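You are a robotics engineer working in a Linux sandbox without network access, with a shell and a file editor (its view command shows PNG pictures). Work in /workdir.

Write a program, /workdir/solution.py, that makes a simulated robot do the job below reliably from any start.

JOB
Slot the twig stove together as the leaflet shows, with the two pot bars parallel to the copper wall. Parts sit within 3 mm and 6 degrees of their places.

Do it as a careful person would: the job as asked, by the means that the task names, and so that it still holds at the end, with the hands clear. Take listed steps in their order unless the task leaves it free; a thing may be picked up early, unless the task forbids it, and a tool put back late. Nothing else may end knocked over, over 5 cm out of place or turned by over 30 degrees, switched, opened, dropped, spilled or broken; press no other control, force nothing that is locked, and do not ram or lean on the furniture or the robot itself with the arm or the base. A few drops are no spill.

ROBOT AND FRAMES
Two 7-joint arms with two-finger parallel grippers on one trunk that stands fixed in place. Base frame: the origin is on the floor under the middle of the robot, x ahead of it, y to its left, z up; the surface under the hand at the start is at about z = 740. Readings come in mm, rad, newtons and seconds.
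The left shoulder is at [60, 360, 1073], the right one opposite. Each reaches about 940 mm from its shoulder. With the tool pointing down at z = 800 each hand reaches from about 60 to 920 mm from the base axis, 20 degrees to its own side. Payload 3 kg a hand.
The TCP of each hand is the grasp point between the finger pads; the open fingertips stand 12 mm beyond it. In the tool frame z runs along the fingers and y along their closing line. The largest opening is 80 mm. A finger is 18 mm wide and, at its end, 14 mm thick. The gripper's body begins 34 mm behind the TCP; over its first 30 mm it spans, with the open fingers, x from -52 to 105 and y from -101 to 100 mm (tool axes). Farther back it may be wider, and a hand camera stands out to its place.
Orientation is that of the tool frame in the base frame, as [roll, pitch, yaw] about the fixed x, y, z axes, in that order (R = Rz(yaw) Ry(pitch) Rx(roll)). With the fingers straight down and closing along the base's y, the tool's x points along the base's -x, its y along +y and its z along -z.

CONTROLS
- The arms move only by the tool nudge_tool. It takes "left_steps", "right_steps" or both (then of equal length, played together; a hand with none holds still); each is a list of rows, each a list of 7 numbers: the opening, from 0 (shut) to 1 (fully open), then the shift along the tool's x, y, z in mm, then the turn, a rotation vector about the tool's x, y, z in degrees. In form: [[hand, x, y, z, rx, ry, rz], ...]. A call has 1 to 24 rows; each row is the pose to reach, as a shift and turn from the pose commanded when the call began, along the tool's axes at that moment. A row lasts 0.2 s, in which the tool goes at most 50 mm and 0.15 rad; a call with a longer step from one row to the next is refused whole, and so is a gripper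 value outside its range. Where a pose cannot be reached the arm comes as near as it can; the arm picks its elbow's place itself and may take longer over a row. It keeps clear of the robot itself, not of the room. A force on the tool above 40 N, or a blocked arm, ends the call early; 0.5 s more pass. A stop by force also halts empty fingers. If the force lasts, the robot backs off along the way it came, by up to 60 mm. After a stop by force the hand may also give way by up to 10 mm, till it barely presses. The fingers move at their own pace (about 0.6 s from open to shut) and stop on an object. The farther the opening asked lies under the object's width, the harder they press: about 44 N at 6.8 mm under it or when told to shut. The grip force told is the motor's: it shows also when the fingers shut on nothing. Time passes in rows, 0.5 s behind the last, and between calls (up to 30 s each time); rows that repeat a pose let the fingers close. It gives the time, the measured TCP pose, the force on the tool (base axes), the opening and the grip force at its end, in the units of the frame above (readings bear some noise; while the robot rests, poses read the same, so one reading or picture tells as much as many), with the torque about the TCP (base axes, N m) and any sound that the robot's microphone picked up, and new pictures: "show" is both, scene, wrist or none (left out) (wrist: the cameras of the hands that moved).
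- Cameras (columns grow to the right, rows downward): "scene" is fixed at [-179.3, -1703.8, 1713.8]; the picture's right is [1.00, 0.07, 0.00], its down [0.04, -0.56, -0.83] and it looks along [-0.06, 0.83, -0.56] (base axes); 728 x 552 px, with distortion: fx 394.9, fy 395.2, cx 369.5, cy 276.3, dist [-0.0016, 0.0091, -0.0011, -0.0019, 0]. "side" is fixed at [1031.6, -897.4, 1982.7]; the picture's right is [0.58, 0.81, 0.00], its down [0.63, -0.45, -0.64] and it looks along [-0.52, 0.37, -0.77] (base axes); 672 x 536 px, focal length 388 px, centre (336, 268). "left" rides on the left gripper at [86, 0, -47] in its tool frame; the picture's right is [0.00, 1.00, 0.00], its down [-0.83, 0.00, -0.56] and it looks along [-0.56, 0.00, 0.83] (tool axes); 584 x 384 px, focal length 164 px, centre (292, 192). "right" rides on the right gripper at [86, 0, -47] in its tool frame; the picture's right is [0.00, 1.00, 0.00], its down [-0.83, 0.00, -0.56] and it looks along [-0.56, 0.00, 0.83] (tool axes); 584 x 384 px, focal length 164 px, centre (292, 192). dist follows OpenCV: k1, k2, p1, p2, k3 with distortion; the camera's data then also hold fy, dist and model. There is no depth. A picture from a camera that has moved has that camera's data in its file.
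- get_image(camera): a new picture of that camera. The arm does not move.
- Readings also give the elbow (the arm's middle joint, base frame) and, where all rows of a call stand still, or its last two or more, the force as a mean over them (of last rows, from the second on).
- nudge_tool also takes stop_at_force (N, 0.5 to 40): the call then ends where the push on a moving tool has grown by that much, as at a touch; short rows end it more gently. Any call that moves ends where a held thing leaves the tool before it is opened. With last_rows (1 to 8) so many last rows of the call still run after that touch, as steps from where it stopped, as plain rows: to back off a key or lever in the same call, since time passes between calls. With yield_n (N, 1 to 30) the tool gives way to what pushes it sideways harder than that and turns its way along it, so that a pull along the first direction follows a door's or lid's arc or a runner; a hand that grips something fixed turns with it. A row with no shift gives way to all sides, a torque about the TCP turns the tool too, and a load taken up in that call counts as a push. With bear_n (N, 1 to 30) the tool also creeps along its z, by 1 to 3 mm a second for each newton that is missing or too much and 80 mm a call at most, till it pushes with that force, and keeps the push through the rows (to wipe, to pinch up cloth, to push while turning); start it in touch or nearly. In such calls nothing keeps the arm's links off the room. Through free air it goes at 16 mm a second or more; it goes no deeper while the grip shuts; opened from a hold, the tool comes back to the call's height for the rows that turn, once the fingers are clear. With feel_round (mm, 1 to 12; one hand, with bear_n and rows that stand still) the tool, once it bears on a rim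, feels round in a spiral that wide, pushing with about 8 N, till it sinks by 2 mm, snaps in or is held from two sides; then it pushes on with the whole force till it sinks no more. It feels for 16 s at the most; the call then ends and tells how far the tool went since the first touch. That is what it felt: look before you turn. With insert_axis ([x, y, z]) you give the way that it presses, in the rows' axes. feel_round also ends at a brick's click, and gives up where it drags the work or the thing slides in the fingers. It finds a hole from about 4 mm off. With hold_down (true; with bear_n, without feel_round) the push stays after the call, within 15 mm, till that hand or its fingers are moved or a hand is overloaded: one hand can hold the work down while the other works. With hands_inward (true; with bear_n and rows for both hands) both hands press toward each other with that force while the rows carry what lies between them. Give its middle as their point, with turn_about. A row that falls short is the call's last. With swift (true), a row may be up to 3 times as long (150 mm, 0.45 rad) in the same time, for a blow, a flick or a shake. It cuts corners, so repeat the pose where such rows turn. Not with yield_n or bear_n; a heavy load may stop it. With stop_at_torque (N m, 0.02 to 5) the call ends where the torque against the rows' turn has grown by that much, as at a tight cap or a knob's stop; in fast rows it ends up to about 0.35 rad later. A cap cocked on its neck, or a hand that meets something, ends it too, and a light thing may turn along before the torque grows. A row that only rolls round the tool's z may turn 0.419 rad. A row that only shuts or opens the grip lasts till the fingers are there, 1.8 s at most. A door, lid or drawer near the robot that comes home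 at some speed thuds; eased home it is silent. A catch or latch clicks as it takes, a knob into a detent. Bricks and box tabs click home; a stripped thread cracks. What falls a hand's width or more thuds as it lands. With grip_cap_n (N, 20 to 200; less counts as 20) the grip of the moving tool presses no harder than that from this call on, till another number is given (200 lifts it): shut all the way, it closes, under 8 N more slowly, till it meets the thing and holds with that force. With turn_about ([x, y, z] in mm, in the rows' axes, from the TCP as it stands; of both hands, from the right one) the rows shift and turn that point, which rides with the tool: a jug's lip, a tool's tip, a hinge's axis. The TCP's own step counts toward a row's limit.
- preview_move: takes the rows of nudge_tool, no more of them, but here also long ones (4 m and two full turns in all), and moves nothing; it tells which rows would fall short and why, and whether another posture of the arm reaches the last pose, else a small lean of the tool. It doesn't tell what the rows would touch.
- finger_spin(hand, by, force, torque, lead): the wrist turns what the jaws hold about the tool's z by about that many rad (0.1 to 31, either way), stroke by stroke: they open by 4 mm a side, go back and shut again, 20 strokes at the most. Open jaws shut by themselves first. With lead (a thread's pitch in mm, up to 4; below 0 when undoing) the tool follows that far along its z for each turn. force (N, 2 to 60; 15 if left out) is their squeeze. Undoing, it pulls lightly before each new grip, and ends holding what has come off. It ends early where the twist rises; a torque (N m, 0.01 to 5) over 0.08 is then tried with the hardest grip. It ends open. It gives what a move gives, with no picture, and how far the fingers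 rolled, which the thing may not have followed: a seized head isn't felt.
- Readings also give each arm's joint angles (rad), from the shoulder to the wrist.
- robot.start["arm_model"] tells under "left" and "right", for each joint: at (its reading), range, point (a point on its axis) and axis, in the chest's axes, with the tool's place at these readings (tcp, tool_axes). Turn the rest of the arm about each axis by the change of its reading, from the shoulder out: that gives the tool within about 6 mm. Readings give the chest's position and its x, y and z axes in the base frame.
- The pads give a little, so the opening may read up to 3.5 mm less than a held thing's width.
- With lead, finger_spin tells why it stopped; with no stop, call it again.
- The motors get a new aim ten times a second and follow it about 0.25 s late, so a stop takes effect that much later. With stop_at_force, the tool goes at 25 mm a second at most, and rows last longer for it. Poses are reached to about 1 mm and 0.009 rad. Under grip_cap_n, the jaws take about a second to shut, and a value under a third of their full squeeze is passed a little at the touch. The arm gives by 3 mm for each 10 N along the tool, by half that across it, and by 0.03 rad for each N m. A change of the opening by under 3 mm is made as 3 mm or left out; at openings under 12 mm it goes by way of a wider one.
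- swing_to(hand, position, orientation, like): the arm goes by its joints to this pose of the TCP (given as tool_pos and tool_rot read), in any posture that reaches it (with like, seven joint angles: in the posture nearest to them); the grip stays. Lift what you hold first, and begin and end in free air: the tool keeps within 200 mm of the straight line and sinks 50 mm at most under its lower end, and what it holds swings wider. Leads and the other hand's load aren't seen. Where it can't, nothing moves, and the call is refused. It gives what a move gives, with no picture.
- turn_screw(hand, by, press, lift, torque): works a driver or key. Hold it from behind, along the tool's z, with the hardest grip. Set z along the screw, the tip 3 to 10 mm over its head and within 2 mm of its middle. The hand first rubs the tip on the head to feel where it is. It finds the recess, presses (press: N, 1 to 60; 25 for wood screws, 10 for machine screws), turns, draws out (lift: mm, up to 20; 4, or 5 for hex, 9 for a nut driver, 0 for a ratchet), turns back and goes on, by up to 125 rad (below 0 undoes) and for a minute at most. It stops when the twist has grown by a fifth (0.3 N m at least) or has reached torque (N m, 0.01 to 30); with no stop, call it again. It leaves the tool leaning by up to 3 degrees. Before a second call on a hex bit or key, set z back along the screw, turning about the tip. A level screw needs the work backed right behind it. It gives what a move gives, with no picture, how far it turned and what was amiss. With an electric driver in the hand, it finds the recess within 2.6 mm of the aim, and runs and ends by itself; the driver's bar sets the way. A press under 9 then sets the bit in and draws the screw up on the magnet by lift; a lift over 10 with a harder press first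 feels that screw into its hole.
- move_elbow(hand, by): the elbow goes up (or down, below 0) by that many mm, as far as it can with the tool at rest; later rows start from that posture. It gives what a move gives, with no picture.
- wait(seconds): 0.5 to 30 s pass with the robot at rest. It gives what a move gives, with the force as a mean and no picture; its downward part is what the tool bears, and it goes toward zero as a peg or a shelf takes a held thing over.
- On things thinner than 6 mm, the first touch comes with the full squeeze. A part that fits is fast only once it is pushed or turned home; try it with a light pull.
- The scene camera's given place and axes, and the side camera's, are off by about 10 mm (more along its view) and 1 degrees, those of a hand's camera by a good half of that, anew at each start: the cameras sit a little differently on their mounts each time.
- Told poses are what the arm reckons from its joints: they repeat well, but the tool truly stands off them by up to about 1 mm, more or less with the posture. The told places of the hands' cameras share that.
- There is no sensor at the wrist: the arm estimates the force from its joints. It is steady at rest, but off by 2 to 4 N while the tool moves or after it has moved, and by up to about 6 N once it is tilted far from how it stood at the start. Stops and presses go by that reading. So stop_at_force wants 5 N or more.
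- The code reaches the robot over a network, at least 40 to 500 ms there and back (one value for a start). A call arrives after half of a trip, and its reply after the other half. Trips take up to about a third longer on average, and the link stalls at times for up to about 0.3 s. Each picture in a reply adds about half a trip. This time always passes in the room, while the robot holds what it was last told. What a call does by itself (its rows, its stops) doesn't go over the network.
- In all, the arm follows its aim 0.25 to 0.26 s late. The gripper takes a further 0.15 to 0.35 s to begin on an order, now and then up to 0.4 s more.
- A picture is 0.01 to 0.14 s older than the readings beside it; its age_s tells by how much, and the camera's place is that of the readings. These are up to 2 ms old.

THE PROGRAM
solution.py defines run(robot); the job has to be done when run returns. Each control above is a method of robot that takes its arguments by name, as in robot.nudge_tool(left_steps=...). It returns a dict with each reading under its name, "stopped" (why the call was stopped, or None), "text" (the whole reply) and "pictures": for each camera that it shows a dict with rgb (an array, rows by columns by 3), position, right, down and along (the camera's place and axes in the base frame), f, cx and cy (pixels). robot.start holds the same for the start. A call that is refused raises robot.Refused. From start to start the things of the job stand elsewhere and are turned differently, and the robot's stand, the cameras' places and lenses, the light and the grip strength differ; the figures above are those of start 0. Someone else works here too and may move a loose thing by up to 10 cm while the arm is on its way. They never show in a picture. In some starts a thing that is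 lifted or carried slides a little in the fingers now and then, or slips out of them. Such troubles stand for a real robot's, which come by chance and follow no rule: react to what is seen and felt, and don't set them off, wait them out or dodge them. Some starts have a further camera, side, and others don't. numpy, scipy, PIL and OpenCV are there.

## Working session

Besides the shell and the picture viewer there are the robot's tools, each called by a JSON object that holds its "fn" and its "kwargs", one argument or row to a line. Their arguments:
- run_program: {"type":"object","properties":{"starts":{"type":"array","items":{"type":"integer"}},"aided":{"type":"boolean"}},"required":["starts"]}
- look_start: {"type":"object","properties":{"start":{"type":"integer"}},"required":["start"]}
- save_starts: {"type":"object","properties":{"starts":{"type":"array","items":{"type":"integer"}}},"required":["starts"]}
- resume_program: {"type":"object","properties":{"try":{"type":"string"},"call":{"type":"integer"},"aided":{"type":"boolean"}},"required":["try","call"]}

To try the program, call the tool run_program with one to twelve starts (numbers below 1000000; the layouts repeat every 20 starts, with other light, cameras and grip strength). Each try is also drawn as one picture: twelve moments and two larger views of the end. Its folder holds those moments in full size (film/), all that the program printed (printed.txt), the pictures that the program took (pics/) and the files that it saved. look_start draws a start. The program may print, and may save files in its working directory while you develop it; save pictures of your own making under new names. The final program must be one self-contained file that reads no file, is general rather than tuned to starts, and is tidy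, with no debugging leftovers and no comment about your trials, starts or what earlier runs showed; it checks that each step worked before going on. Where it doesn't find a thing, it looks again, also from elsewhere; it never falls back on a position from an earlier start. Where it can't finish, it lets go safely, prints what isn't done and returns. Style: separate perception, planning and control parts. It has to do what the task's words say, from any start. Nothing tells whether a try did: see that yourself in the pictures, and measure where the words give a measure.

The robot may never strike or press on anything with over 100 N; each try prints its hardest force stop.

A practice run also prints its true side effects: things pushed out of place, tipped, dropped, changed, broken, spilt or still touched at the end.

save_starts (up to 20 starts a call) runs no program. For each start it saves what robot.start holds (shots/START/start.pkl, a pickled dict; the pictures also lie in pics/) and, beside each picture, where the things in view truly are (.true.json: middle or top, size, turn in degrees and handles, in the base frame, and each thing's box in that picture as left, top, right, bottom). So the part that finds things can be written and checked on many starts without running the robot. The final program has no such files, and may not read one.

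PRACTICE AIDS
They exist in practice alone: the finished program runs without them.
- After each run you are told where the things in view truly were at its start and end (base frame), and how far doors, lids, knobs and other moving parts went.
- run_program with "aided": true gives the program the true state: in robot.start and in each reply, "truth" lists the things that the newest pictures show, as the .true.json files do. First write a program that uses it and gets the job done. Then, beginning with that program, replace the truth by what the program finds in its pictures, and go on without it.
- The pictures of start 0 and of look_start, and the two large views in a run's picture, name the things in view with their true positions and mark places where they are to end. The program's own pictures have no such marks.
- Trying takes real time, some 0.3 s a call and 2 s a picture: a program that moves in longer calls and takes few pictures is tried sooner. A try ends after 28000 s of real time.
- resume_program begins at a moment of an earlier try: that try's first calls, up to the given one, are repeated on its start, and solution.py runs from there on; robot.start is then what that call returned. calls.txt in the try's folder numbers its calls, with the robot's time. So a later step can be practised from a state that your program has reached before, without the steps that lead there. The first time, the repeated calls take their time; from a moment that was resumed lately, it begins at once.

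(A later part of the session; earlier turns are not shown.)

```bash
cd /workdir && cat src/50_plan.py
```

```text
# =============================================================================
# Planning: what the arms can reach, and the ways between poses
# =============================================================================

POINTING_DOWN = np.diag([-1.0, 1.0, -1.0])
UPPER_ARM, FOREARM, FOREARM_KINK = 326.6, 392.8, 12.1
WRIST_BACK, WRIST_ASIDE = 207.0, 88.0    # from the TCP to the wrist's middle
FULL_STRETCH = 716.0
ROLL_MIDDLE = {"left": -45, "right": 45}
ROLL_RANGE = 150
HEADROOM = 22.0
FREE_PACE, CARRY_PACE = 40.0, 25.0    # mm a row


class Posture:
    """How an arm stands, elbow up, with its tool at a pose."""

    def __init__(self, side, tool):
        self.tool, axis = tool, tool[:3, 2]
        self.flange = tool[:3, 3] - WRIST_BACK * axis
        outward = square_to(self.flange - SHOULDERS[side], axis)
        self.wrist = self.flange - WRIST_ASIDE * outward
        line = self.wrist - SHOULDERS[side]
        self.stretch = np.linalg.norm(line)
        ahead, up = unit(line), square_to(Z, unit(line))
        dip = np.arccos(min(1, (self.stretch ** 2 + FOREARM ** 2 - UPPER_ARM ** 2) / (2 * self.stretch * FOREARM)))
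        self.elbow = self.wrist - FOREARM * (np.cos(dip) * ahead - np.sin(dip) * up)
        forearm = turn(np.cross(up, ahead) * FOREARM_KINK) @ unit(self.wrist - self.elbow)
        self.bend = np.linalg.norm(swing(forearm, axis)) * np.sign(forearm @ outward)
        zero = unit(square_to(forearm, axis) + outward)
        self.roll = wrap(np.degrees(np.arctan2(-zero @ tool[:3, 1], -zero @ tool[:3, 0])) - ROLL_MIDDLE[side])
        self.inward = -heading(line) * OUTWARD[side]
        self.lean = swing(-Z, axis)
        about = heading(line) + ROLL_MIDDLE[side] + self.roll
        self.yaw = about + wrap(heading(turn(-self.lean) @ -tool[:3, 0]) - about)

    @property
    def strain(self):
        """A cost that grows toward the arm's limits; infinite beyond them."""
        if not (270 < self.stretch < FULL_STRETCH and abs(self.roll) < ROLL_RANGE and 5 < self.bend < 150):
            return np.inf
        excess = self.stretch - 670, 400 - self.stretch, abs(self.roll) - 110, 30 - self.bend, self.inward - 35
        return np.maximum(excess, 0) @ (0.8, 0.1, 0.4, 1.5, 2)

    def solid(self, opening):
        middle = (self.elbow + self.wrist) / 2
        return (hand_solid(opening).at(self.tool) + Boxes.beam(2 * self.wrist - self.flange, self.flange, 50)
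                + Boxes.beam(middle, self.wrist, 65) + Boxes.beam(self.elbow, middle, 90))


def pointing(place, yaw, pitch=0):
    """A tool pose: fingers down, camera looking toward the heading, pitched up toward it."""
    return compose(place, turn(Z * yaw) @ turn(-Y * pitch) @ POINTING_DOWN)


def drawn_in(side, tool):
    """The pose, moved toward the shoulder as far as is needed to bring it into reach."""
    back = unit((SHOULDERS[side] - tool[:3, 3]) * (1, 1, 0))
    return shifted(tool, 1.1 * back * max(0, Posture(side, tool).stretch - FULL_STRETCH + 1))


def leg(side, a, b, pace):
    """Poses from a to b, a row apart, turning the way round that the wrist allows."""
    first, last = Posture(side, a), Posture(side, b)
    yaw, lean = last.yaw - first.yaw, last.lean - first.lean
    if distance(a, b)[1] < 20:
        yaw = wrap(yaw)
    rows = int(max(distance(a, b)[0] / pace, np.hypot(yaw, np.linalg.norm(lean)) / 7)) + 1
    return [compose(a[:3, 3] + share * (b[:3, 3] - a[:3, 3]),
                    turn(first.lean + share * lean) @ turn(Z * (first.yaw + share * yaw)) @ POINTING_DOWN)
            for share in np.arange(1, rows + 1) / rows]


def arc(hinge, a, b, point, rows=20):
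    """Poses from a to b that lead a point of the tool round the hinge's x axis."""
    first, last = (complex(*apply(inverse(hinge) @ tool, point)[1:]) for tool in (a, b))
    turning = turn_vector(b[:3, :3] @ a[:3, :3].T)
    shares = np.arange(1, rows + 1) / rows
    return [compose(apply(hinge, (0, spot.real, spot.imag)), turn(share * turning) @ a[:3, :3]) @ pose(-point)
            for share, spot in zip(shares, first * (last / first) ** shares)]


def route(side, start, goal, load, ceiling):
    """Up, across above everything, and down.  The load is what the hand carries, in the tool's frame, or None.

    An empty hand points straight down while it turns far, since turning it aslant swings the elbow out.
    """
    moving, pace = hand_solid(FULL_OPENING) + (load or Boxes()), CARRY_PACE if load else FREE_PACE

    def raised(tool):
        return drawn_in(side, shifted(tool, Z * max(0, ceiling - moving.at(tool).lowest())))

    first, last = Posture(side, raised(start)), Posture(side, raised(goal))
    stops = [first.tool, last.tool]
    if not load and abs(first.roll - last.roll) > 30:
        third = (last.tool[:3, 3] - first.tool[:3, 3]) / 3
        stops[1:1] = pointing(first.tool[:3, 3] + third, first.yaw), pointing(last.tool[:3, 3] - third, last.yaw)
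    across = [raised(tool) for a, b in zip(stops, stops[1:]) for tool in leg(side, a, b, pace)]
    rise, fall = leg(side, start, stops[0], pace), leg(side, across[-1], goal, pace)
    return rise + rise[-1:] + across + across[-1:] + fall


def passes(side, path, other_arm):
    return all(Posture(side, tool).solid(None).gap(other_arm) > 25 for tool in path)


# =============================================================================
# Planning: grips, and places to look from
# =============================================================================

@dataclass(eq=False)
class Grip:
    pose: np.ndarray    # the tool's, in the part's frame
    width: float
    cost: float

    def opening(self, play):
        return min(FULL_OPENING, self.width + 2 * play)


def grips_at(place, width, tilts, yaw=0, cost=0, rise=0):
    """Grips from above, tilted about the closing line.  Rise keeps a tilted finger's corner as high."""
    return [Grip(pointing(place + Z * rise * abs(tilt) / 90, yaw, tilt), width, cost + abs(tilt)) for tilt in tilts]


def side_grips(place, width, tilts, yaw):
    """Grips on a part that lies on its side; the place is given as it lies."""
    return [Grip(pose(vector=-ON_ITS_SIDE) @ grip.pose, width, grip.cost)
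            for turned in (yaw, yaw + 180) for grip in grips_at(place, width, tilts, turned)]


TILTS = range(-40, 41, 10)
WALL_GRIPS = grips_at((0, 0, WALL_HEIGHT - 9), 2, TILTS)
GRIPS = {
    PAN: [grip for s in SIGNS for grip in grips_at((-PITCH, s * PITCH, 28), 22.4, (0, 15, 30), rise=9)],
    BASKET: grips_at((0, 0, 24), 72, TILTS),
    POST: grips_at((0, 0, 88), 16, range(-60, 61, 10)),
    VENTED_WALL: WALL_GRIPS,
    COPPER_WALL: WALL_GRIPS,
    FRAME: [grip for yaw in (0, 90) for s in SIGNS
            for grip in grips_at(turn(Z * yaw) @ (0, s * 41.25, 17.5), 2.5, TILTS, yaw, rise=9)],
    BAR: [grip for x in (0, -20, 20) for grip in grips_at((x, 0, 26.5), 4, TILTS, cost=abs(x), rise=6)],
}
SIDE_GRIPS = {
    POST: [grip for z in (18, 36, 54) for grip in side_grips((0, -z, 7), 16, TILTS[::2], 90)],
    BAR: [grip for x in (-47, -30, 30, 47) for grip in side_grips((x, -11, 10), 20.4 + 3 * (abs(x) > 35), [0], 0)],
}
PICK_PLAY, RELEASE_PLAY = 9.0, 5.0    # between an open finger and the part
LOOK_HEIGHT = 45.0     # of the open hand over its grip, and
HOVER_HEIGHT = 22.0    # of a carried part over its seat's mouth, when they are measured
MEETING_APPROACH = 140.0
TIPPING_OPENING = 60.0
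BESIDE_THE_WINDOW = 38.0    # where the fingers can press on the copper wall


class Tipping(NamedTuple):
    """How one finger pushes a fallen wall against a holder, and then leads its free edge up."""
    pad: np.ndarray        # where the finger meets the edge, in the tool's frame
    behind: np.ndarray     # the tool's pose before the push
    beyond: np.ndarray     # and where the push is aimed


@dataclass(eq=False)
class Transfer:
    """How one hand takes a part to its seat."""
    side: str
    part: Part
    seat: Seat
    grip: Grip
    source: np.ndarray    # the part's pose, of those that look alike
    target: np.ndarray    # its pose when seated, in the pan's frame
    lean: np.ndarray      # how the fingers tip it in its slot, where it stands too far away otherwise
    relay: "Transfer" = None    # how the other hand takes it over, where this one cannot seat it
    tipping: Tipping = None     # how a fallen wall is first stood up at the source

    @property
    def grasp(self):
        return leaning(self.source, self.lean) @ self.grip.pose


class Planner:
    def __init__(self, scene):
        self.scene = scene

    def obstacles(self, without=None):
        return self.scene.solids(without) + SURROUNDINGS.at(self.scene.board)

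    def route(self, side, start, goal, carried=None):
        load = carried and carried.part.shape.solid.at(inverse(carried.grip.pose))
        return route(side, start, goal, load, self.scene.solids(carried and carried.part).highest() + HEADROOM)

    def rest_pose(self, side, back=0):
        """Over the near side of the board's own end, out of the other arm's way."""
        return pointing((520 - back, self.scene.board[1, 3] + 400 * OUTWARD[side], 1020 + back), 0)

    def resting_arm(self, side):
        return Posture(side, self.rest_pose(side)).solid(None).grown(25)

    def hover_pose(self, transfer):
        seated = self.scene.pan @ transfer.target @ transfer.grip.pose
        return shifted(seated, Z * (transfer.seat.depth + HOVER_HEIGHT))

    def survey_poses(self, side, lap):
        """Looks at the hand's own half of the board, turned and tilted enough to calibrate its camera."""
        if self.scene.board is None:
            return [pointing((480 + 60 * lap, 180 * OUTWARD[side], 1150), 0, 10)]
        looks = ((-60, 190, 230, -30, 25), (-30, 190, 190, -100, 0), (-30, 230, 190, 45, 0), (-90, 180, 230, -60, -12))
        return [drawn_in(side, self.scene.board @ pointing((x - 40 * lap, OUTWARD[side] * y, z + 30 * lap),
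                                                           OUTWARD[side] * (yaw - 15 * lap), pitch))
                for x, y, z, yaw, pitch in looks]

    @staticmethod
    def best_hold(side, shape, place, grip, lift, play, obstacles):
        """The cheapest of a part's alike poses for this grip, and its cost."""
        rated = []
        for alike in (place @ turned for turned in shape.alike):
            tool = alike @ grip.pose
            if tool[2, 2] < 0.1:
                low, high = Posture(side, tool), Posture(side, shifted(tool, Z * lift))
                rated.append((max(low.strain, high.strain) + 0.03 * abs(low.yaw), alike, low))
        best = np.inf, None
        for cost, alike, posture in sorted(rated, key=lambda item: item[0]):
            if cost >= best[0]:
                break
            body_gap = posture.solid(None).gap(obstacles, 15)
            finger_gap = fingers(grip.opening(play)).at(posture.tool).gap(obstacles, 4)
            if body_gap > 2 and finger_gap > -1:
                best = min(best, (cost + 15 - body_gap + 3 * (4 - finger_gap), alike), key=lambda item: item[0])
        return best

    def placings(self, side, seat, pan, obstacles):
        """The grips with which a hand can seat a part: the cost, the grip and the part's pose on the pan."""
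        for grip in GRIPS[seat.shape]:
            cost, target = self.best_hold(side, seat.shape, pan @ seat.pose, grip, seat.depth + HEADROOM,
                                          RELEASE_PLAY, obstacles)
            if cost < np.inf:
                yield cost + grip.cost, grip, inverse(pan) @ target

    def transfers(self, seat, places, pan, tip):
        """The ways to bring one of the parts, each from its place, to the seat; with their merits."""
        for side in SIDES:
            around = {part: self.obstacles(part) + self.resting_arm(OTHER[side]) for part in places}
            placings = self.placings(side, seat, pan, next(iter(around.values())))
            for (placing, grip, target), (part, place) in itertools.product(placings, places.items()):
                lean = tip * place[:3, 0] * np.sign((place[:3, 3] - SHOULDERS[side]) @ place[:3, 1])
                picking, source = self.best_hold(side, part.shape, leaning(place, lean), grip, 50, PICK_PLAY,
                                                 around[part])
                crossing = max(0, (pan[1, 3] - place[1, 3]) * OUTWARD[side])
                if picking < np.inf:
                    yield (-(picking + placing + 0.15 * crossing),
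                           Transfer(side, part, seat, grip, leaning(source, -lean), target, lean))

    def relays(self, first, placings):
        """The ways for the other hand to take a part over in mid-air, each with its merit."""
        side = OTHER[first.side]
        middle = pose(self.scene.board[:3, 3] * (1, 0.5, 1) + (-80, 0, 280))
        for tilt, yaw in itertools.product((30, 45), range(0, 360, 30)):
            meeting = middle @ pose(vector=X * tilt * OUTWARD[first.side]) @ pose(vector=Z * yaw)
            giving = Posture(first.side, meeting @ first.grip.pose)
            giver = giving.solid(first.grip.width)
            for placing, grip, target in placings if giving.strain < np.inf else ():
                taking = Posture(side, meeting @ grip.pose)
                gap = taking.solid(grip.opening(PICK_PLAY)).gap(giver, 30)
                if taking.strain < np.inf and gap > 8:
                    slant = (giving.lean @ giving.lean + taking.lean @ taking.lean) / 100
                    yield (2 * gap - placing - giving.strain - taking.strain - slant,
                           Transfer(side, first.part, first.seat, grip, meeting, target, 0 * X))

    def handovers(self, seat, part):
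        """The ways to lift a fallen part with one hand and seat it with the other, each with its merit."""
        for side in SIDES:
            around = self.obstacles(part)
            placings = list(self.placings(OTHER[side], seat, self.scene.pan, around + self.resting_arm(side)))
            for grip in SIDE_GRIPS.get(part.shape, ()):
                picking, source = self.best_hold(side, part.shape, part.pose, grip, 50, PICK_PLAY,
                                                 around + self.resting_arm(OTHER[side]))
                first = Transfer(side, part, seat, grip, source, None, 0 * X)
                for merit, relay in self.relays(first, placings) if picking < np.inf else ():
                    yield merit - picking - grip.cost, replace(first, relay=relay)

    def stands(self, wall):
        """Upright poses against the holders' sides, abreast of a fallen wall; their y points away from the holder."""
        for (kinds, place), yaw in itertools.product(HOLDERS, (0, 180)):
            holder = self.scene.board @ place @ pose(vector=Z * yaw)
            if kinds is WALLS and wall.shape in WALLS and abs(holder[:3, 0] @ wall.pose[:3, 0]) > 0.85:
                yield holder @ pose((np.clip(apply(inverse(holder), wall.middle)[0], -40, 40), 8.5, 0))

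    def tippings(self, seat, wall, stand, edge):
        """The ways to stand a wall up and seat it, each with its merit.  The edge is given in the stand's frame."""
        obstacles = self.obstacles(wall)
        spots = (0, edge[1] + 12, max(1, edge[2] - 3)), (0, WALL_HEIGHT - 10, 19 if edge[2] > 8 else 1)
        for merit, transfer in self.transfers(seat, {wall: stand}, self.scene.pan, 0):
            slanted = leaning(transfer.grasp, -12 * stand[:3, 0])[:3, :3]
            pad = (Y * np.sign(slanted[:, 1] @ stand[:3, 1]) * TIPPING_OPENING / 2
                   + Z * (PAD_END + 6 * abs(slanted[2, 0])))
            tipping = Tipping(pad, *(compose(apply(stand, spot), slanted) @ pose(-pad) for spot in spots))
            posture = Posture(transfer.side, tipping.behind)
            if posture.strain < np.inf and posture.solid(TIPPING_OPENING).gap(obstacles) > 1.5:
                yield merit - posture.strain, replace(transfer, tipping=tipping)

    def rescues(self, seat, part):
        """The ways to bring a fallen part to the seat, each with its merit."""
        yield from self.handovers(seat, part)
        for stand in self.stands(part):
            foot, edge = sorted(apply(inverse(stand) @ part.pose, (0 * Z, WALL_HEIGHT * Z)), key=Y.dot)
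            if (6 if foot[2] > 8 else -4) < foot[1] < 25 and abs(edge[0]) < 25:
                yield from self.tippings(seat, part, stand, edge)

    def clearings(self, seat, part):
        """Shifts after which a fallen part could be taken, shortest first: to a holder's side, or into the open."""
        shifts = []
        for stand in self.stands(part):
            if any(self.tippings(seat, part, stand, (0, WALL_HEIGHT, 20))):
                points = apply(inverse(stand) @ part.pose, part.shape.points)
                shifts.append(stand[:3, :3] @ (-points[:, 0].mean(), 3 - points[:, 1].min(), 0))
        yield from sorted(shifts, key=np.linalg.norm)
        rest = self.scene.solids(part).grown(10)
        for shift in sorted(lattice(90, 15), key=np.linalg.norm):
            if any(self.best_hold(side, part.shape, shifted(part.pose, shift), grip, 50, PICK_PLAY, rest)[0] < 40
                   for side in SIDES for grip in SIDE_GRIPS.get(part.shape, ())):
                yield shift

    def drags(self, seat, part):
        """The ways to slide a fallen part clear under shut fingers: the hand, the tool's pose and the shift."""
        rest, obstacles, upward = self.scene.solids(part), self.obstacles(part), upward_axis(part.pose)
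        spot = part.middle + part.pose[:3, 0] * BESIDE_THE_WINDOW * (part.shape is COPPER_WALL)
        for shift in self.clearings(seat, part):
            way = shift + Z * max(0, -shift @ upward / upward[2])
            lane = [part.shape.solid.at(shifted(part.pose, share * way)) for share in np.linspace(0.1, 1, 10)]
            if (8 < np.linalg.norm(shift) < 110 and sum(lane, Boxes()).gap(rest) > -3
                    and np.all(abs(apply(inverse(self.scene.board), part.middle + shift)[:2]) < BOARD_HALF)):
                rated = []
                for side, yaw in itertools.product(SIDES, range(0, 360, 30)):
                    tool = pointing(spot + Z * FINGERTIP, heading(shift) + yaw)
                    postures = [Posture(side, shifted(tool, by)) for by in (0, shift, Z * LOOK_HEIGHT)]
                    strain = max(posture.strain for posture in postures)
                    if strain < np.inf and all(posture.solid(0).gap(obstacles) > 0 for posture in postures):
                        rated.append((-strain - 0.1 * abs(postures[0].roll), (side, tool, shift)))
                yield from best_first(rated)

    def transfer(self, seat, parts, pan):
        """The easiest way to bring one of the parts to the seat; None if no hand can."""
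        for tip in (0, 3, 5, 7) if seat.shape in WALLS else (0,):
            for best in best_first(self.transfers(seat, {part: part.pose for part in parts}, pan, tip)):
                return best
        return None

    def next_transfer(self, seats):
        """The transfer to the first of the seats that can be filled, of a fallen part if any; or None."""
        parts = self.scene.parts_for(seats[0])
        rescued = (best for part in parts if part.fallen for seat in seats
                   for best in best_first(self.rescues(seat, part)))
        direct = (self.transfer(seat, parts, self.scene.pan) for seat in seats)
        return next(filter(None, itertools.chain(rescued, direct)), None)

    def parking(self, fallen):
        """The transfer that takes the copper wall out of a fallen wall's way, to a free holder; or None."""
        def remoteness(place):
            return np.linalg.norm(place[:3, 3] - fallen.middle)

        for wall in self.scene.loose:
            if wall.shape is COPPER_WALL and fallen.shape is VENTED_WALL:
                place = max(self.scene.free_holders(wall) + [wall.pose], key=remoteness)
                if remoteness(place) > remoteness(wall.pose) + 15:
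                    holder = Seat(COPPER_WALL, inverse(self.scene.pan) @ place, HOLDER_HEIGHT, 8)
                    return self.transfer(holder, [wall], self.scene.pan)
        return None

    def shortfall(self, seats):
        """How much nearer the stove has to stand for the hands to reach all these seats."""
        for nearer in range(0, 46, 5):
            pan = shifted(self.scene.pan, -X * nearer)
            if all(self.transfer(seat, self.scene.parts_for(seat), pan) for seat in seats if seat.pose[0, 3] > 0):
                return nearer
        return 0

    def stove_grips(self, nearer):
        """The ways to draw the pan nearer, best first: the hand, the grip and the tool's pose."""
        obstacles, rated = self.obstacles(), []
        for side, grip in itertools.product(SIDES, GRIPS[PAN]):
            cost, pan = self.best_hold(side, PAN, self.scene.pan, grip, 50, RELEASE_PLAY,
                                       obstacles + self.scene.loose_solids().at(pose(X * nearer)))
            if cost < np.inf:
                rated.append((-cost - grip.cost, (side, grip, pan @ grip.pose)))
        return best_first(rated)

    def viewpoint(self, transfer):
        """Where the open hand looks at a part before it grips: over it, and a little beside a thin plate."""
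        over = shifted(transfer.grasp, Z * LOOK_HEIGHT)
        inward = over[:3, 1] * np.sign((SHOULDERS[transfer.side] - over[:3, 3]) @ over[:3, 1])
        for aside in (25, -25) if transfer.part.shape in (*WALLS, BAR) else ():
            posture = Posture(transfer.side, shifted(over, aside * inward))
            if posture.strain < np.inf and posture.solid(FULL_OPENING).gap(self.obstacles()) > 10:
                return posture.tool
        return over

    def lookouts(self, side, point, line, near, least):
        """Poses from which a hand's camera sees a point, best first: close by, and looking along a line.

        The length of the line is how much farther away it is worth going for that.
        """
        obstacles = self.obstacles() + self.resting_arm(OTHER[side])
        bearing, rated = heading(point - SHOULDERS[side]), []
        height = max(point[2] + 90, self.scene.board[2, 3] + 195)
        for yaw, away, higher in itertools.product(bearing + np.arange(-75, 76, 15), range(least, 391, 30), (0, 60)):
            way = turn(Z * yaw) @ X
            tool = pointing((*(point - away * way)[:2], height + higher), yaw, 15) @ pose(-CAMERA_MOUNT[:3, 3])
            posture = Posture(side, tool)
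            if posture.strain < np.inf and posture.solid(FULL_OPENING).gap(obstacles) > 20:
                rated.append((-away - 2 * higher + abs(way @ line) - 3 * posture.strain
                              - 0.1 * distance(tool, near)[0], tool))
        return best_first(rated)

    def lookout(self, transfer, here, working_arm):
        """Where the free hand sees the part over its seat from the side, without being in the way; or None."""
        side, free, hover = transfer.side, OTHER[transfer.side], self.hover_pose(transfer)
        work = self.route(side, transfer.grasp, hover, transfer)
        work += leg(side, hover, shifted(hover, -Z * (transfer.seat.depth + HOVER_HEIGHT)), 30)
        middle = apply(hover @ inverse(transfer.grip.pose), transfer.part.shape.points.mean(0))
        return next((tool for tool in self.lookouts(free, middle, 150 * hover[:3, 1], here, 210)
                     if passes(side, work[::-1], Posture(free, tool).solid(FULL_OPENING))
                     and passes(free, self.route(free, here, tool), working_arm)), None)

    def round_tour(self, side, point):
        """Poses from which a hand's camera sees a point from three sides."""
        lines = [turn(Z * (heading(point - SHOULDERS[side]) + yaw)) @ X * 700 for yaw in (-60, 0, 60)]
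        stops = [tool for line in lines for tool in self.lookouts(side, point, line, pose(point), 90)[:1]]
        return stops or [self.rest_pose(side)]
```

```bash
cd /workdir && ls runs | tail -8; python dev/tr2.py 025_start4 | sed 's/SEATED Fals; //g; s/SEATED True/OK/g' | tail -70
```

```text
024_start108
024_start109
024_start110
024_start111
025_start12
025_start4
025_start5
025_start7
== 025_start4

DROP vented wall; v24 find(651,211,784 t56 e0); OK; OK; DRAG[-78   0]; !no hand could take as it lay; v34 find(651,211,784 t56 e1); DRAG[-78   0]; !no hand could take as it lay; v38 find(651,211,784 t56 e1); DRAG[-78   0]; !no hand could take as it lay; v42 find(651,211,784 t56 e1); DRAG[-78   0]; !no hand could take as it lay; v46 find(651,211,784 t56 e0); DRAG[-78   0]; !no hand could take as it lay; v50 find(651,211,784 t56 e1); DRAG[-78   0]; !stopped in row 2 (left hand): force on t; v53 find(651,211,784 t56 e1); DRAG[-78   0]; !no hand could take as it lay; v57 find(651,211,784 t56 e1); DRAG[-78   0]; !no hand could take as it lay; v61 find(651,211,784 t56 e1); DRAG[-78   0]; !no hand could take as it lay; v65 find(651,211,784 t56 e1); DRAG[-78   0]; !no hand could take as it lay; v69 find(651,211,784 t56 e0); DRAG[-78   0]; !no hand could take as it lay; v73 find(651,211,784 t56 e1); DRAG[-78   0]; !no hand could take as it lay; v77 find(651,211,784 t56 e1); DRAG[-78   0]; !no hand could take as it lay; v81 find(651,211,784 t56 e1); DRAG[-78   0]; !no hand could take as it lay
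```

```bash
cd /workdir && cat src/10_model.py src/20_shapes.py
```

```text
"""Slots the twig stove together with the two arms.

The steps are the leaflet's: fire basket, four posts, three vented walls, the
copper wall, the top frame and the two pot bars.  The file has five parts:
the model (shapes of the kit and of the hands), perception (fits these shapes
to the hand cameras' pictures), planning (grasps and clear paths), control
(arm moves) and the job itself.  Lengths are in mm and angles in degrees.
"""
import itertools
from contextlib import suppress
from dataclasses import dataclass, replace
from typing import NamedTuple

import cv2
import numpy as np
from scipy.spatial import cKDTree
from scipy.spatial.transform import Rotation


# =============================================================================
# Model: geometry helpers
# =============================================================================

X, Y, Z = np.eye(3)
SIGNS = (-1, 1)
CORNERS = tuple(itertools.product(SIGNS, SIGNS))


def turn(vector):
    """Rotation matrix of a rotation vector."""
    return cv2.Rodrigues(np.radians(np.asarray(vector, float)))[0]


def turn_vector(matrix):
    return Rotation.from_matrix(matrix).as_rotvec(degrees=True)


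def compose(place, rotation):
    result = np.eye(4)
    result[:3, :3], result[:3, 3] = rotation, place
    return result


def pose(place=(0, 0, 0), vector=(0, 0, 0)):
    return compose(place, turn(vector))


def inverse(a):
    return compose(-a[:3, 3] @ a[:3, :3], a[:3, :3].T)


def apply(a, points):
    return np.asarray(points, float) @ a[:3, :3].T + a[:3, 3]


def shifted(a, by):
    return compose(a[:3, 3] + by, a[:3, :3])


def leaning(a, by):
    """The pose, turned where it stands by a rotation vector in the base frame."""
    return compose(a[:3, 3], turn(by) @ a[:3, :3])


def as_pose(six):
    return pose(six[:3], six[3:])


def as_six(a):
    return np.r_[a[:3, 3], turn_vector(a[:3, :3])]


def distance(a, b):
    """How far two poses are apart: (mm, degrees)."""
    cosine = (np.sum(a[:3, :3] * b[:3, :3]) - 1) / 2
    return np.linalg.norm(a[:3, 3] - b[:3, 3]), np.degrees(np.arccos(np.clip(cosine, -1, 1)))


def unit(vector):
    return vector / max(np.linalg.norm(vector), 1e-9)


def square_to(vector, axis):
    """The direction of what is left of a vector without its part along the axis."""
    return unit(vector - axis * (vector @ axis))


def wrap(angle):
    return (angle + 180) % 360 - 180


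def heading(vector):
    return np.degrees(np.arctan2(vector[1], vector[0]))


def upward_axis(a):
    """Of a pose's axes and their opposites, the one that points up most."""
    return max((*a[:3, :3].T, *-a[:3, :3].T), key=Z.dot)


def swing(a, b):
    """Rotation vector of the least turn that takes direction a to direction b."""
    axis = np.cross(a, b)
    return unit(axis) * np.degrees(np.arctan2(np.linalg.norm(axis), a @ b))


class Boxes:
    """A set of oriented boxes, which stands for solid things."""

    def __init__(self, centres=(), axes=(), halves=()):
        self.centres = np.reshape(centres, (-1, 3)).astype(float)
        self.axes = np.reshape(axes, (-1, 3, 3)).astype(float)
        self.halves = np.reshape(halves, (-1, 3)).astype(float)

    @classmethod
    def spanning(cls, *ranges):
        """Upright boxes, each given as (x0, x1, y0, y1, z0, z1)."""
        ends = np.reshape(ranges, (-1, 3, 2))
        return cls(ends.mean(2), [np.eye(3)] * len(ends), np.ptp(ends, axis=2) / 2)

    @classmethod
    def beam(cls, a, b, half):
        """A square beam from one point to another, with one pair of faces upright."""
        side = unit(np.cross(Z, b - a))
        return cls((a + b) / 2, np.c_[unit(b - a), side, np.cross(unit(b - a), side)],
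                   (np.linalg.norm(b - a) / 2, half, half))

    def __add__(self, other):
        return Boxes(np.r_[self.centres, other.centres], np.r_[self.axes, other.axes],
                     np.r_[self.halves, other.halves])

    def at(self, a):
        return Boxes(apply(a, self.centres), a[:3, :3] @ self.axes, self.halves)

    def grown(self, by):
        return Boxes(self.centres, self.axes, self.halves + by)

    def reach(self):
        """Half the extent of each box along the base axes."""
        return np.einsum("nij,nj->ni", abs(self.axes), self.halves)

    def lowest(self):
        return (self.centres - self.reach())[:, 2].min()

    def highest(self):
        return (self.centres + self.reach())[:, 2].max()

    def gap(self, other, enough=50.0):
        """Least distance to the other set (a lower bound; below 0 if they overlap)."""
        apart = abs(self.centres[:, None] - other.centres) - self.reach()[:, None] - other.reach()
        i, j = np.nonzero(apart.max(2) < enough)
        if not len(i):
            return enough
        a, b = self.axes[i].transpose(0, 2, 1), other.axes[j].transpose(0, 2, 1)
        crossed = np.cross(a[:, :, None], b[:, None]).reshape(-1, 9, 3)
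        size = np.linalg.norm(crossed, axis=2, keepdims=True)
        ways = np.concatenate([a, b, np.where(size > 1e-3, crossed / (size + 1e-12), a[:, :1])], 1)
        gaps = (abs(ways @ (self.centres[i] - other.centres[j])[..., None])
                - abs(ways @ self.axes[i]) @ self.halves[i][..., None]
                - abs(ways @ other.axes[j]) @ other.halves[j][..., None])
        return min(enough, gaps.max(1).min())

    def hide(self, eye, points, grow=-0.15):
        """Which of the points cannot be seen from the eye."""
        rays, offsets, halves = points - eye, self.centres - eye, self.halves + grow
        along = rays @ offsets.T / np.linalg.norm(rays, axis=1)[:, None]
        i, j = np.nonzero((offsets ** 2).sum(1) - along ** 2 < (halves ** 2).sum(1))
        ways = np.einsum("ni,nij->nj", rays[i], self.axes[j]) + 1e-9
        middles = np.einsum("ni,nij->nj", offsets, self.axes)[j]
        a, b = (middles - halves[j]) / ways, (middles + halves[j]) / ways
        enter, leave = np.minimum(a, b).max(1), np.maximum(a, b).min(1)
        hidden = np.zeros(len(points), bool)
        hidden[i[(0 < enter) & (enter < np.minimum(leave, 1))]] = True
        return hidden


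# =============================================================================
# Model: the kit and the hands
# =============================================================================

PITCH = 54.0          # from the stove's middle to a post, along each side
PLATE_TOP = 12.0      # heights on the stove, from under the pan's feet
SOCKET_TOP = 32.0
POST_LENGTH = 102.0   # without its pin
WALL_HEIGHT = 81.0
BAR_HEIGHT = 23.4
COLLAR_TOP = 18.5     # heights on the frame
NOTCH_FLOOR = 6.5
BAR_REST = 3.5
NOTCH_OFFSET = 22.0
BOARD_HALF = (149.3, 379.5)
BOARD_THICKNESS = 9.0
HOLDER_HEIGHT = 14.0
TABLE_HEIGHT = 740.0
UPRIGHT, ON_ITS_SIDE, UPSIDE_DOWN = 0 * X, 90 * X, 180 * X


class Shape:
    """A kind of part: its solid, points along its edges, and the turns that leave it alike.

    Its origin is in the middle of its underside, as it stands in the stove.
    """

    def __init__(self, name, turns=1):
        self.name = name
        self.alike = [pose(vector=Z * 360 * k / turns) for k in range(turns)]
        self.rests = [UPRIGHT]    # the ways in which it can lie on a flat surface
        self.pierced = False      # whether it is a plate with holes along its y
        self.solid = Boxes()
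        self.points = np.zeros((0, 3))
        self.tangents = np.zeros((0, 3))

    def nearest_alike(self, place, other):
        """Of the poses that look like this one, the one that is turned most like the other."""
        return min((place @ turned for turned in self.alike), key=lambda alike: distance(alike, other)[1])

    def mismatch(self, place, other):
        """The farthest that any point of the shape is moved between two poses."""
        moves = apply(self.nearest_alike(place, other), self.points) - apply(other, self.points)
        return np.linalg.norm(moves, axis=1).max()

    @property
    def middle(self):
        return Z * self.solid.highest() / 2

    def lying(self, rests, tilts=(0,)):
        """Its poses on a surface: each way of resting, tilted to each side, unless it looks like another."""
        poses = []
        for rest, tilt, axis in itertools.product(rests, tilts, (X, Y, -X, -Y)):
            turned = pose(vector=tilt * axis) @ pose(vector=rest) @ pose(-self.middle)
            if all((turned @ alike)[2, :3] @ other[2, :3] < 0.999 for other in poses for alike in self.alike):
                poses.append(shifted(turned, -Z * self.solid.at(turned).lowest()))
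        return poses

    def headings(self, rest, step):
        """A way of lying, turned to every heading that looks different; no point moves by over a step."""
        repeats = sum(np.allclose((rest @ turned)[2, :3], rest[2, :3], atol=1e-6) for turned in self.alike)
        count = np.ceil(24 / repeats * max(1, self.mismatch(pose(vector=15 * Z) @ rest, rest) / step / 1.5))
        return [pose(vector=Z * 360 / repeats * k / count) @ rest for k in np.arange(count)]

    def include(self, other, place):
        self.solid += other.solid.at(place)
        self.add_edge(apply(place, other.points), other.tangents @ place[:3, :3].T)

    def block(self, *ranges):
        self.solid += Boxes.spanning(ranges)

    def tube(self, x, y, outer, inner, z0, z1):
        (ox, oy), (ix, iy) = np.broadcast_to(outer, 2), np.broadcast_to(inner, 2)
        for s in SIGNS:
            self.block(x + s * ix, x + s * ox, y - oy, y + oy, z0, z1)
            self.block(x - ox, x + ox, y + s * iy, y + s * oy, z0, z1)

    def round_tube(self, outer, inner, z0, z1, staves=16):
        half = outer * np.pi / staves
        for k in range(staves):
            stave = Boxes.spanning((inner - 0.3, outer - 0.6, -half, half, z0, z1))
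            self.solid += stave.at(pose(vector=Z * 360 * k / staves))

    def add_edge(self, points, tangents):
        self.points = np.r_[self.points, points]
        self.tangents = np.r_[self.tangents, np.broadcast_to(tangents, points.shape)]

    def line(self, a, b, spacing=4.0):
        way = np.subtract(b, a)
        count = max(1, round(np.linalg.norm(way) / spacing))
        self.add_edge(a + np.outer((np.arange(count) + 0.75) / (count + 0.5), way), unit(way))

    def rectangle(self, x, y, z, half, spacing=4.0):
        hx, hy = np.broadcast_to(half, 2)
        for s in SIGNS:
            self.line((x - hx, y + s * hy, z), (x + hx, y + s * hy, z), spacing)
            self.line((x + s * hx, y - hy, z), (x + s * hx, y + hy, z), spacing)

    def uprights(self, x, y, z0, z1, half):
        hx, hy = np.broadcast_to(half, 2)
        for i, j in CORNERS:
            self.line((x + i * hx, y + j * hy, z0), (x + i * hx, y + j * hy, z1))

    def profile(self, corners, half_thickness):
        """The edges of an upright plate, from the (x, z) corners of its right half."""
        corners = corners + [(-x, z) for x, z in reversed(corners)]
        for (x0, z0), (x1, z1) in zip(corners, np.roll(corners, 1, axis=0)):
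            self.line((x0, -half_thickness / 2, z0), (x0, half_thickness / 2, z0), 0.5)
            for y in (-half_thickness, half_thickness):
                self.line((x0, y, z0), (x1, y, z1))

    def circle(self, centre, radius, count, u=X, v=Y):
        angles = np.arange(count) * 2 * np.pi / count
        cos, sin = np.cos(angles)[:, None], np.sin(angles)[:, None]
        self.add_edge(centre + radius * (cos * u + sin * v), cos * v - sin * u)


def make_pan():
    shape = Shape("ash pan", 4)
    shape.block(-72, 72, -72, 72, PLATE_TOP - 2, PLATE_TOP)
    shape.block(-60, 60, -60, 60, 0, PLATE_TOP)
    for z in (PLATE_TOP - 1.8, PLATE_TOP - 0.6):
        shape.rectangle(0, 0, z, 72.1)
    for x, y in np.multiply(CORNERS, PITCH):
        shape.tube(x, y, 11.2, 9.7, PLATE_TOP - 1, SOCKET_TOP)
        shape.uprights(x, y, PLATE_TOP, SOCKET_TOP, 11.2)
        for z, half in ((SOCKET_TOP - 0.3, 11.2), (SOCKET_TOP, 9.7), (PLATE_TOP, 11.2)):
            shape.rectangle(x, y, z, half, 5)
    shape.round_tube(39, 37, PLATE_TOP - 1, 16)
    for radius, z in itertools.product((38.8, 37.2), (PLATE_TOP, 16)):
        shape.circle(Z * z, radius, 32)
    return shape


def make_basket():
    shape = Shape("fire basket", 24)
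    shape.rests += [ON_ITS_SIDE, UPSIDE_DOWN]
    shape.round_tube(35.8, 34.4, 0, 33.6)
    for yaw in (0, 30, 60):
        shape.solid += Boxes.spanning((-25, 25, -25, 25, 0, 2)).at(pose(vector=Z * yaw))
    for radius, z in ((35.8, 33.6), (34.4, 33.6), (35.8, 0.3)):
        shape.circle(Z * z, radius, 48)
    return shape


def make_post():
    shape = Shape("corner post", 4)
    shape.rests.append(ON_ITS_SIDE)
    shape.block(-8, 8, -8, 8, 1.5, POST_LENGTH)
    shape.block(-3.3, 3.3, -3.3, 3.3, POST_LENGTH, POST_LENGTH + 8)
    shape.uprights(0, 0, 2, POST_LENGTH, 8)
    shape.rectangle(0, 0, 1.5, 8, 2)
    shape.circle(Z * (POST_LENGTH + 10), 1.5, 8)
    for face, s in itertools.product(shape.alike, SIGNS):
        shape.line(*apply(face, [(8, s * 1.3, 6), (8, s * 1.3, 92)]), 10)
        shape.line(*apply(face, [(8, s * 2.85, POST_LENGTH), (8, s * 8, POST_LENGTH)]), 1.3)
        shape.line(*apply(face, [(8, s * 2.85, POST_LENGTH), (4, s * 2.85, POST_LENGTH)]))
    return shape


def make_wall(name):
    shape = Shape(name, 2)
    shape.alike += [turned @ pose(Z * WALL_HEIGHT, 180 * X) for turned in shape.alike]
    shape.rests, shape.pierced = [ON_ITS_SIDE], True
    shape.block(-49.3, 49.3, -1, 1, 3, WALL_HEIGHT - 3)
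    shape.block(-46.4, 46.4, -1, 1, 0, WALL_HEIGHT)
    shape.profile([(46.4, 0), (49.3, 3), (49.3, WALL_HEIGHT - 3), (46.4, WALL_HEIGHT)], 1)
    return shape


def make_vented_wall():
    shape = make_wall("vented wall")
    for x, y, z in itertools.product(range(-30, 31, 15), SIGNS, (14, WALL_HEIGHT - 14)):
        shape.circle(np.array([x, y, z]), 3.3, 6, X, Z)
    return shape


def make_copper_wall():
    shape = make_wall("copper wall")
    middle = WALL_HEIGHT / 2
    for y, s in CORNERS:
        shape.line((-18, y, middle + 21 * s), (18, y, middle + 21 * s))
        shape.line((27 * s, y, middle - 13), (27 * s, y, middle + 13))
    return shape


def make_frame():
    """The pot bars lie along its x, in the notches of the collar."""
    shape = Shape("top frame", 2)
    shape.tube(0, 0, 63.85, 40, 0.4, 2.4)
    shape.tube(0, 0, 42.5, 40, 0, NOTCH_FLOOR)
    for z, half, spacing in ((2.4, 63.85, 5), (0.4, 63.85, 5), (0.4, 40, 5), (3.1, 42.5, 8)):
        shape.rectangle(0, 0, z, half, spacing)
    near, far = NOTCH_OFFSET - 2.6, NOTCH_OFFSET + 2.6
    for s in SIGNS:
        shape.block(-42.5, 42.5, s * 40, s * 42.5, 0, COLLAR_TOP)
        for y0, y1 in ((-42.5, -far), (-near, near), (far, 42.5)):
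            shape.block(s * 40, s * 42.5, y0, y1, 0, COLLAR_TOP)
            for half in (40, 42.5):
                shape.line((s * half, y0 + 2, COLLAR_TOP), (s * half, y1 - 2, COLLAR_TOP), 5)
        for half in (40, 42.5):
            shape.line((-half, s * half, COLLAR_TOP), (half, s * half, COLLAR_TOP), 5)
    for i, j in CORNERS:
        shape.circle(np.array([i * PITCH, j * PITCH, 1.2]), 4.2, 10)
    return shape


def make_bar():
    """Its two feet straddle the collar."""
    shape = Shape("pot bar", 2)
    shape.rests.append(ON_ITS_SIDE)
    shape.block(-55, 55, -2, 2, 3, BAR_HEIGHT)
    for s in SIGNS:
        shape.block(s * 43.5, s * 58, -2, 2, 0, BAR_HEIGHT - 3)
    shape.profile([(43.5, 3), (43.5, 0), (58, 0), (58, BAR_HEIGHT - 3), (55, BAR_HEIGHT)], 2)
    return shape


PAN, BASKET, POST, FRAME = make_pan(), make_basket(), make_post(), make_frame()
VENTED_WALL, COPPER_WALL, BAR = make_vented_wall(), make_copper_wall(), make_bar()
WALLS = (VENTED_WALL, COPPER_WALL)

# The board's holders: the kinds of part that each takes, and that part's pose on the board.
HOLDERS = ([((POST,), pose((-95, -135 - 60 * k, 0))) for k in range(4)]
           + [(WALLS, pose((-90 + 65 * k, 280, 0), -90 * Z)) for k in range(4)]
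           + [((BAR,), pose((50, -285 - 55 * k, 0))) for k in range(2)])


def make_board():
    """Its origin is on its top; its x points away from the robot."""
    shape = Shape("board")
    shape.rectangle(0, 0, 0, BOARD_HALF, 12)
    for kinds, place in HOLDERS:
        x, y = place[:2, 3]
        half = {POST: (15, 15), BAR: (65.5, 8.3)}.get(kinds[0], (7.4, 57))
        height = 8 if BAR in kinds else HOLDER_HEIGHT
        slot = np.subtract(half, 4.9)
        shape.tube(x, y, half, slot, 0, height)
        for z, rim in ((0, half), (height, half), (height, slot)):
            shape.rectangle(x, y, z, rim, 8)
    return shape


BOARD = make_board()

# In the board's frame: the board and the table; the bench to their right, the wall to their left,
# and the room that the leaflet may take up behind the board.
LEAFLET_FOOT = pose((165, 0, -BOARD_THICKNESS), 25 * Y)
GROUND = Boxes.spanning((-150, 150, -380, 380, -40, 0), (-215, 400, -570, 570, -60, -BOARD_THICKNESS))
SURROUNDINGS = (GROUND + Boxes.spanning((-400, 600, -900, -560, -700, 150), (-1200, 600, 555, 900, -700, 900))
                + Boxes.spanning((0, 200, -360, 360, 0, 310)).at(LEAFLET_FOOT))

# The hand in its tool frame: body, back, camera, the camera's stalk and wrist.
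HAND_BODY = Boxes.spanning((-23, 23, -101, 101, -64, -35), (-32, 32, -104, 104, -108, -64),
                           (-52, -23, -17, 17, -82, -35))
HAND_CAMERA = Boxes.spanning((72, 108, -15, 15, -74, -34), (50, 72, -9, 9, -80, -58), (23, 50, -9, 9, -92, -68))
WRIST = Boxes.spanning((-46, 46, -46, 46, -265, -108))
CAMERA_MOUNT = compose((86, 0, -47), turn(-34.25 * Y) @ turn(90 * Z))
FULL_OPENING = 80.0
FINGERTIP, PAD_END = 12.3, 6.5    # from the TCP to the finger's end, and to the last spot where its pad bears well
SIDES = ("left", "right")
OTHER = {"left": "right", "right": "left"}
OUTWARD = {"left": 1, "right": -1}
SHOULDERS = {side: np.array([60.0, 360.0 * OUTWARD[side], 1073.0]) for side in SIDES}


def fingers(opening):
    y = opening / 2
    return Boxes.spanning(*[(-9, 9, s * y, s * (y + 14), -10, 11) for s in SIGNS],
                          *[(-11, 11, s * (y + 4), s * (y + 26), -36, -10) for s in SIGNS])


def finger_pads(opening):
    """The edges of the dark pads that the hand's own camera sees."""
    shape = Shape("finger pads")
    for s in SIGNS:
        face, back = s * opening / 2, s * (opening / 2 + 9.15)
        shape.line((9, back, -2.5), (9, back, 8.5), 1.5)
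        shape.line((7, back, -4.5), (-7, back, -4.5), 2)
        shape.line((9, face + s, 9.7), (9, back - s, 9.7), 1.2)
        shape.line((-9, face, -4.95), (-9, back - 2 * s, -4.95), 1.2)
    return shape


def hand_solid(opening):
    return HAND_BODY + HAND_CAMERA + WRIST + (Boxes() if opening is None else fingers(opening))


@dataclass(eq=False)
class Seat:
    """A part's place on the stove."""
    shape: Shape
    pose: np.ndarray    # in the pan's frame, whose x points away from the robot
    depth: float        # how far over its place the part first meets the stove
    guided: float       # and from how far over it the stove guides it home


def leaflet_steps():
    """The seats, step by step.  The copper wall faces the robot and the bars run along it."""
    across = -90 * Z
    top = PLATE_TOP + POST_LENGTH
    groove = top - SOCKET_TOP
    return [
        [Seat(BASKET, pose(Z * PLATE_TOP), 4, 2.2)],
        [Seat(POST, pose((-i * PITCH, j * PITCH, PLATE_TOP)), SOCKET_TOP - PLATE_TOP, 13) for i, j in CORNERS],
        [Seat(VENTED_WALL, pose((PITCH, 0, SOCKET_TOP), across), groove, 18)]
        + [Seat(VENTED_WALL, pose((0, s * PITCH, SOCKET_TOP)), groove, 18) for s in SIGNS],
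        [Seat(COPPER_WALL, pose((-PITCH, 0, SOCKET_TOP), across), groove, 18)],
        [Seat(FRAME, pose(Z * top, across), 10, 3)],
        [Seat(BAR, pose((-s * NOTCH_OFFSET, 0, top + BAR_REST), across), COLLAR_TOP - BAR_REST, 5) for s in SIGNS],
    ]
```

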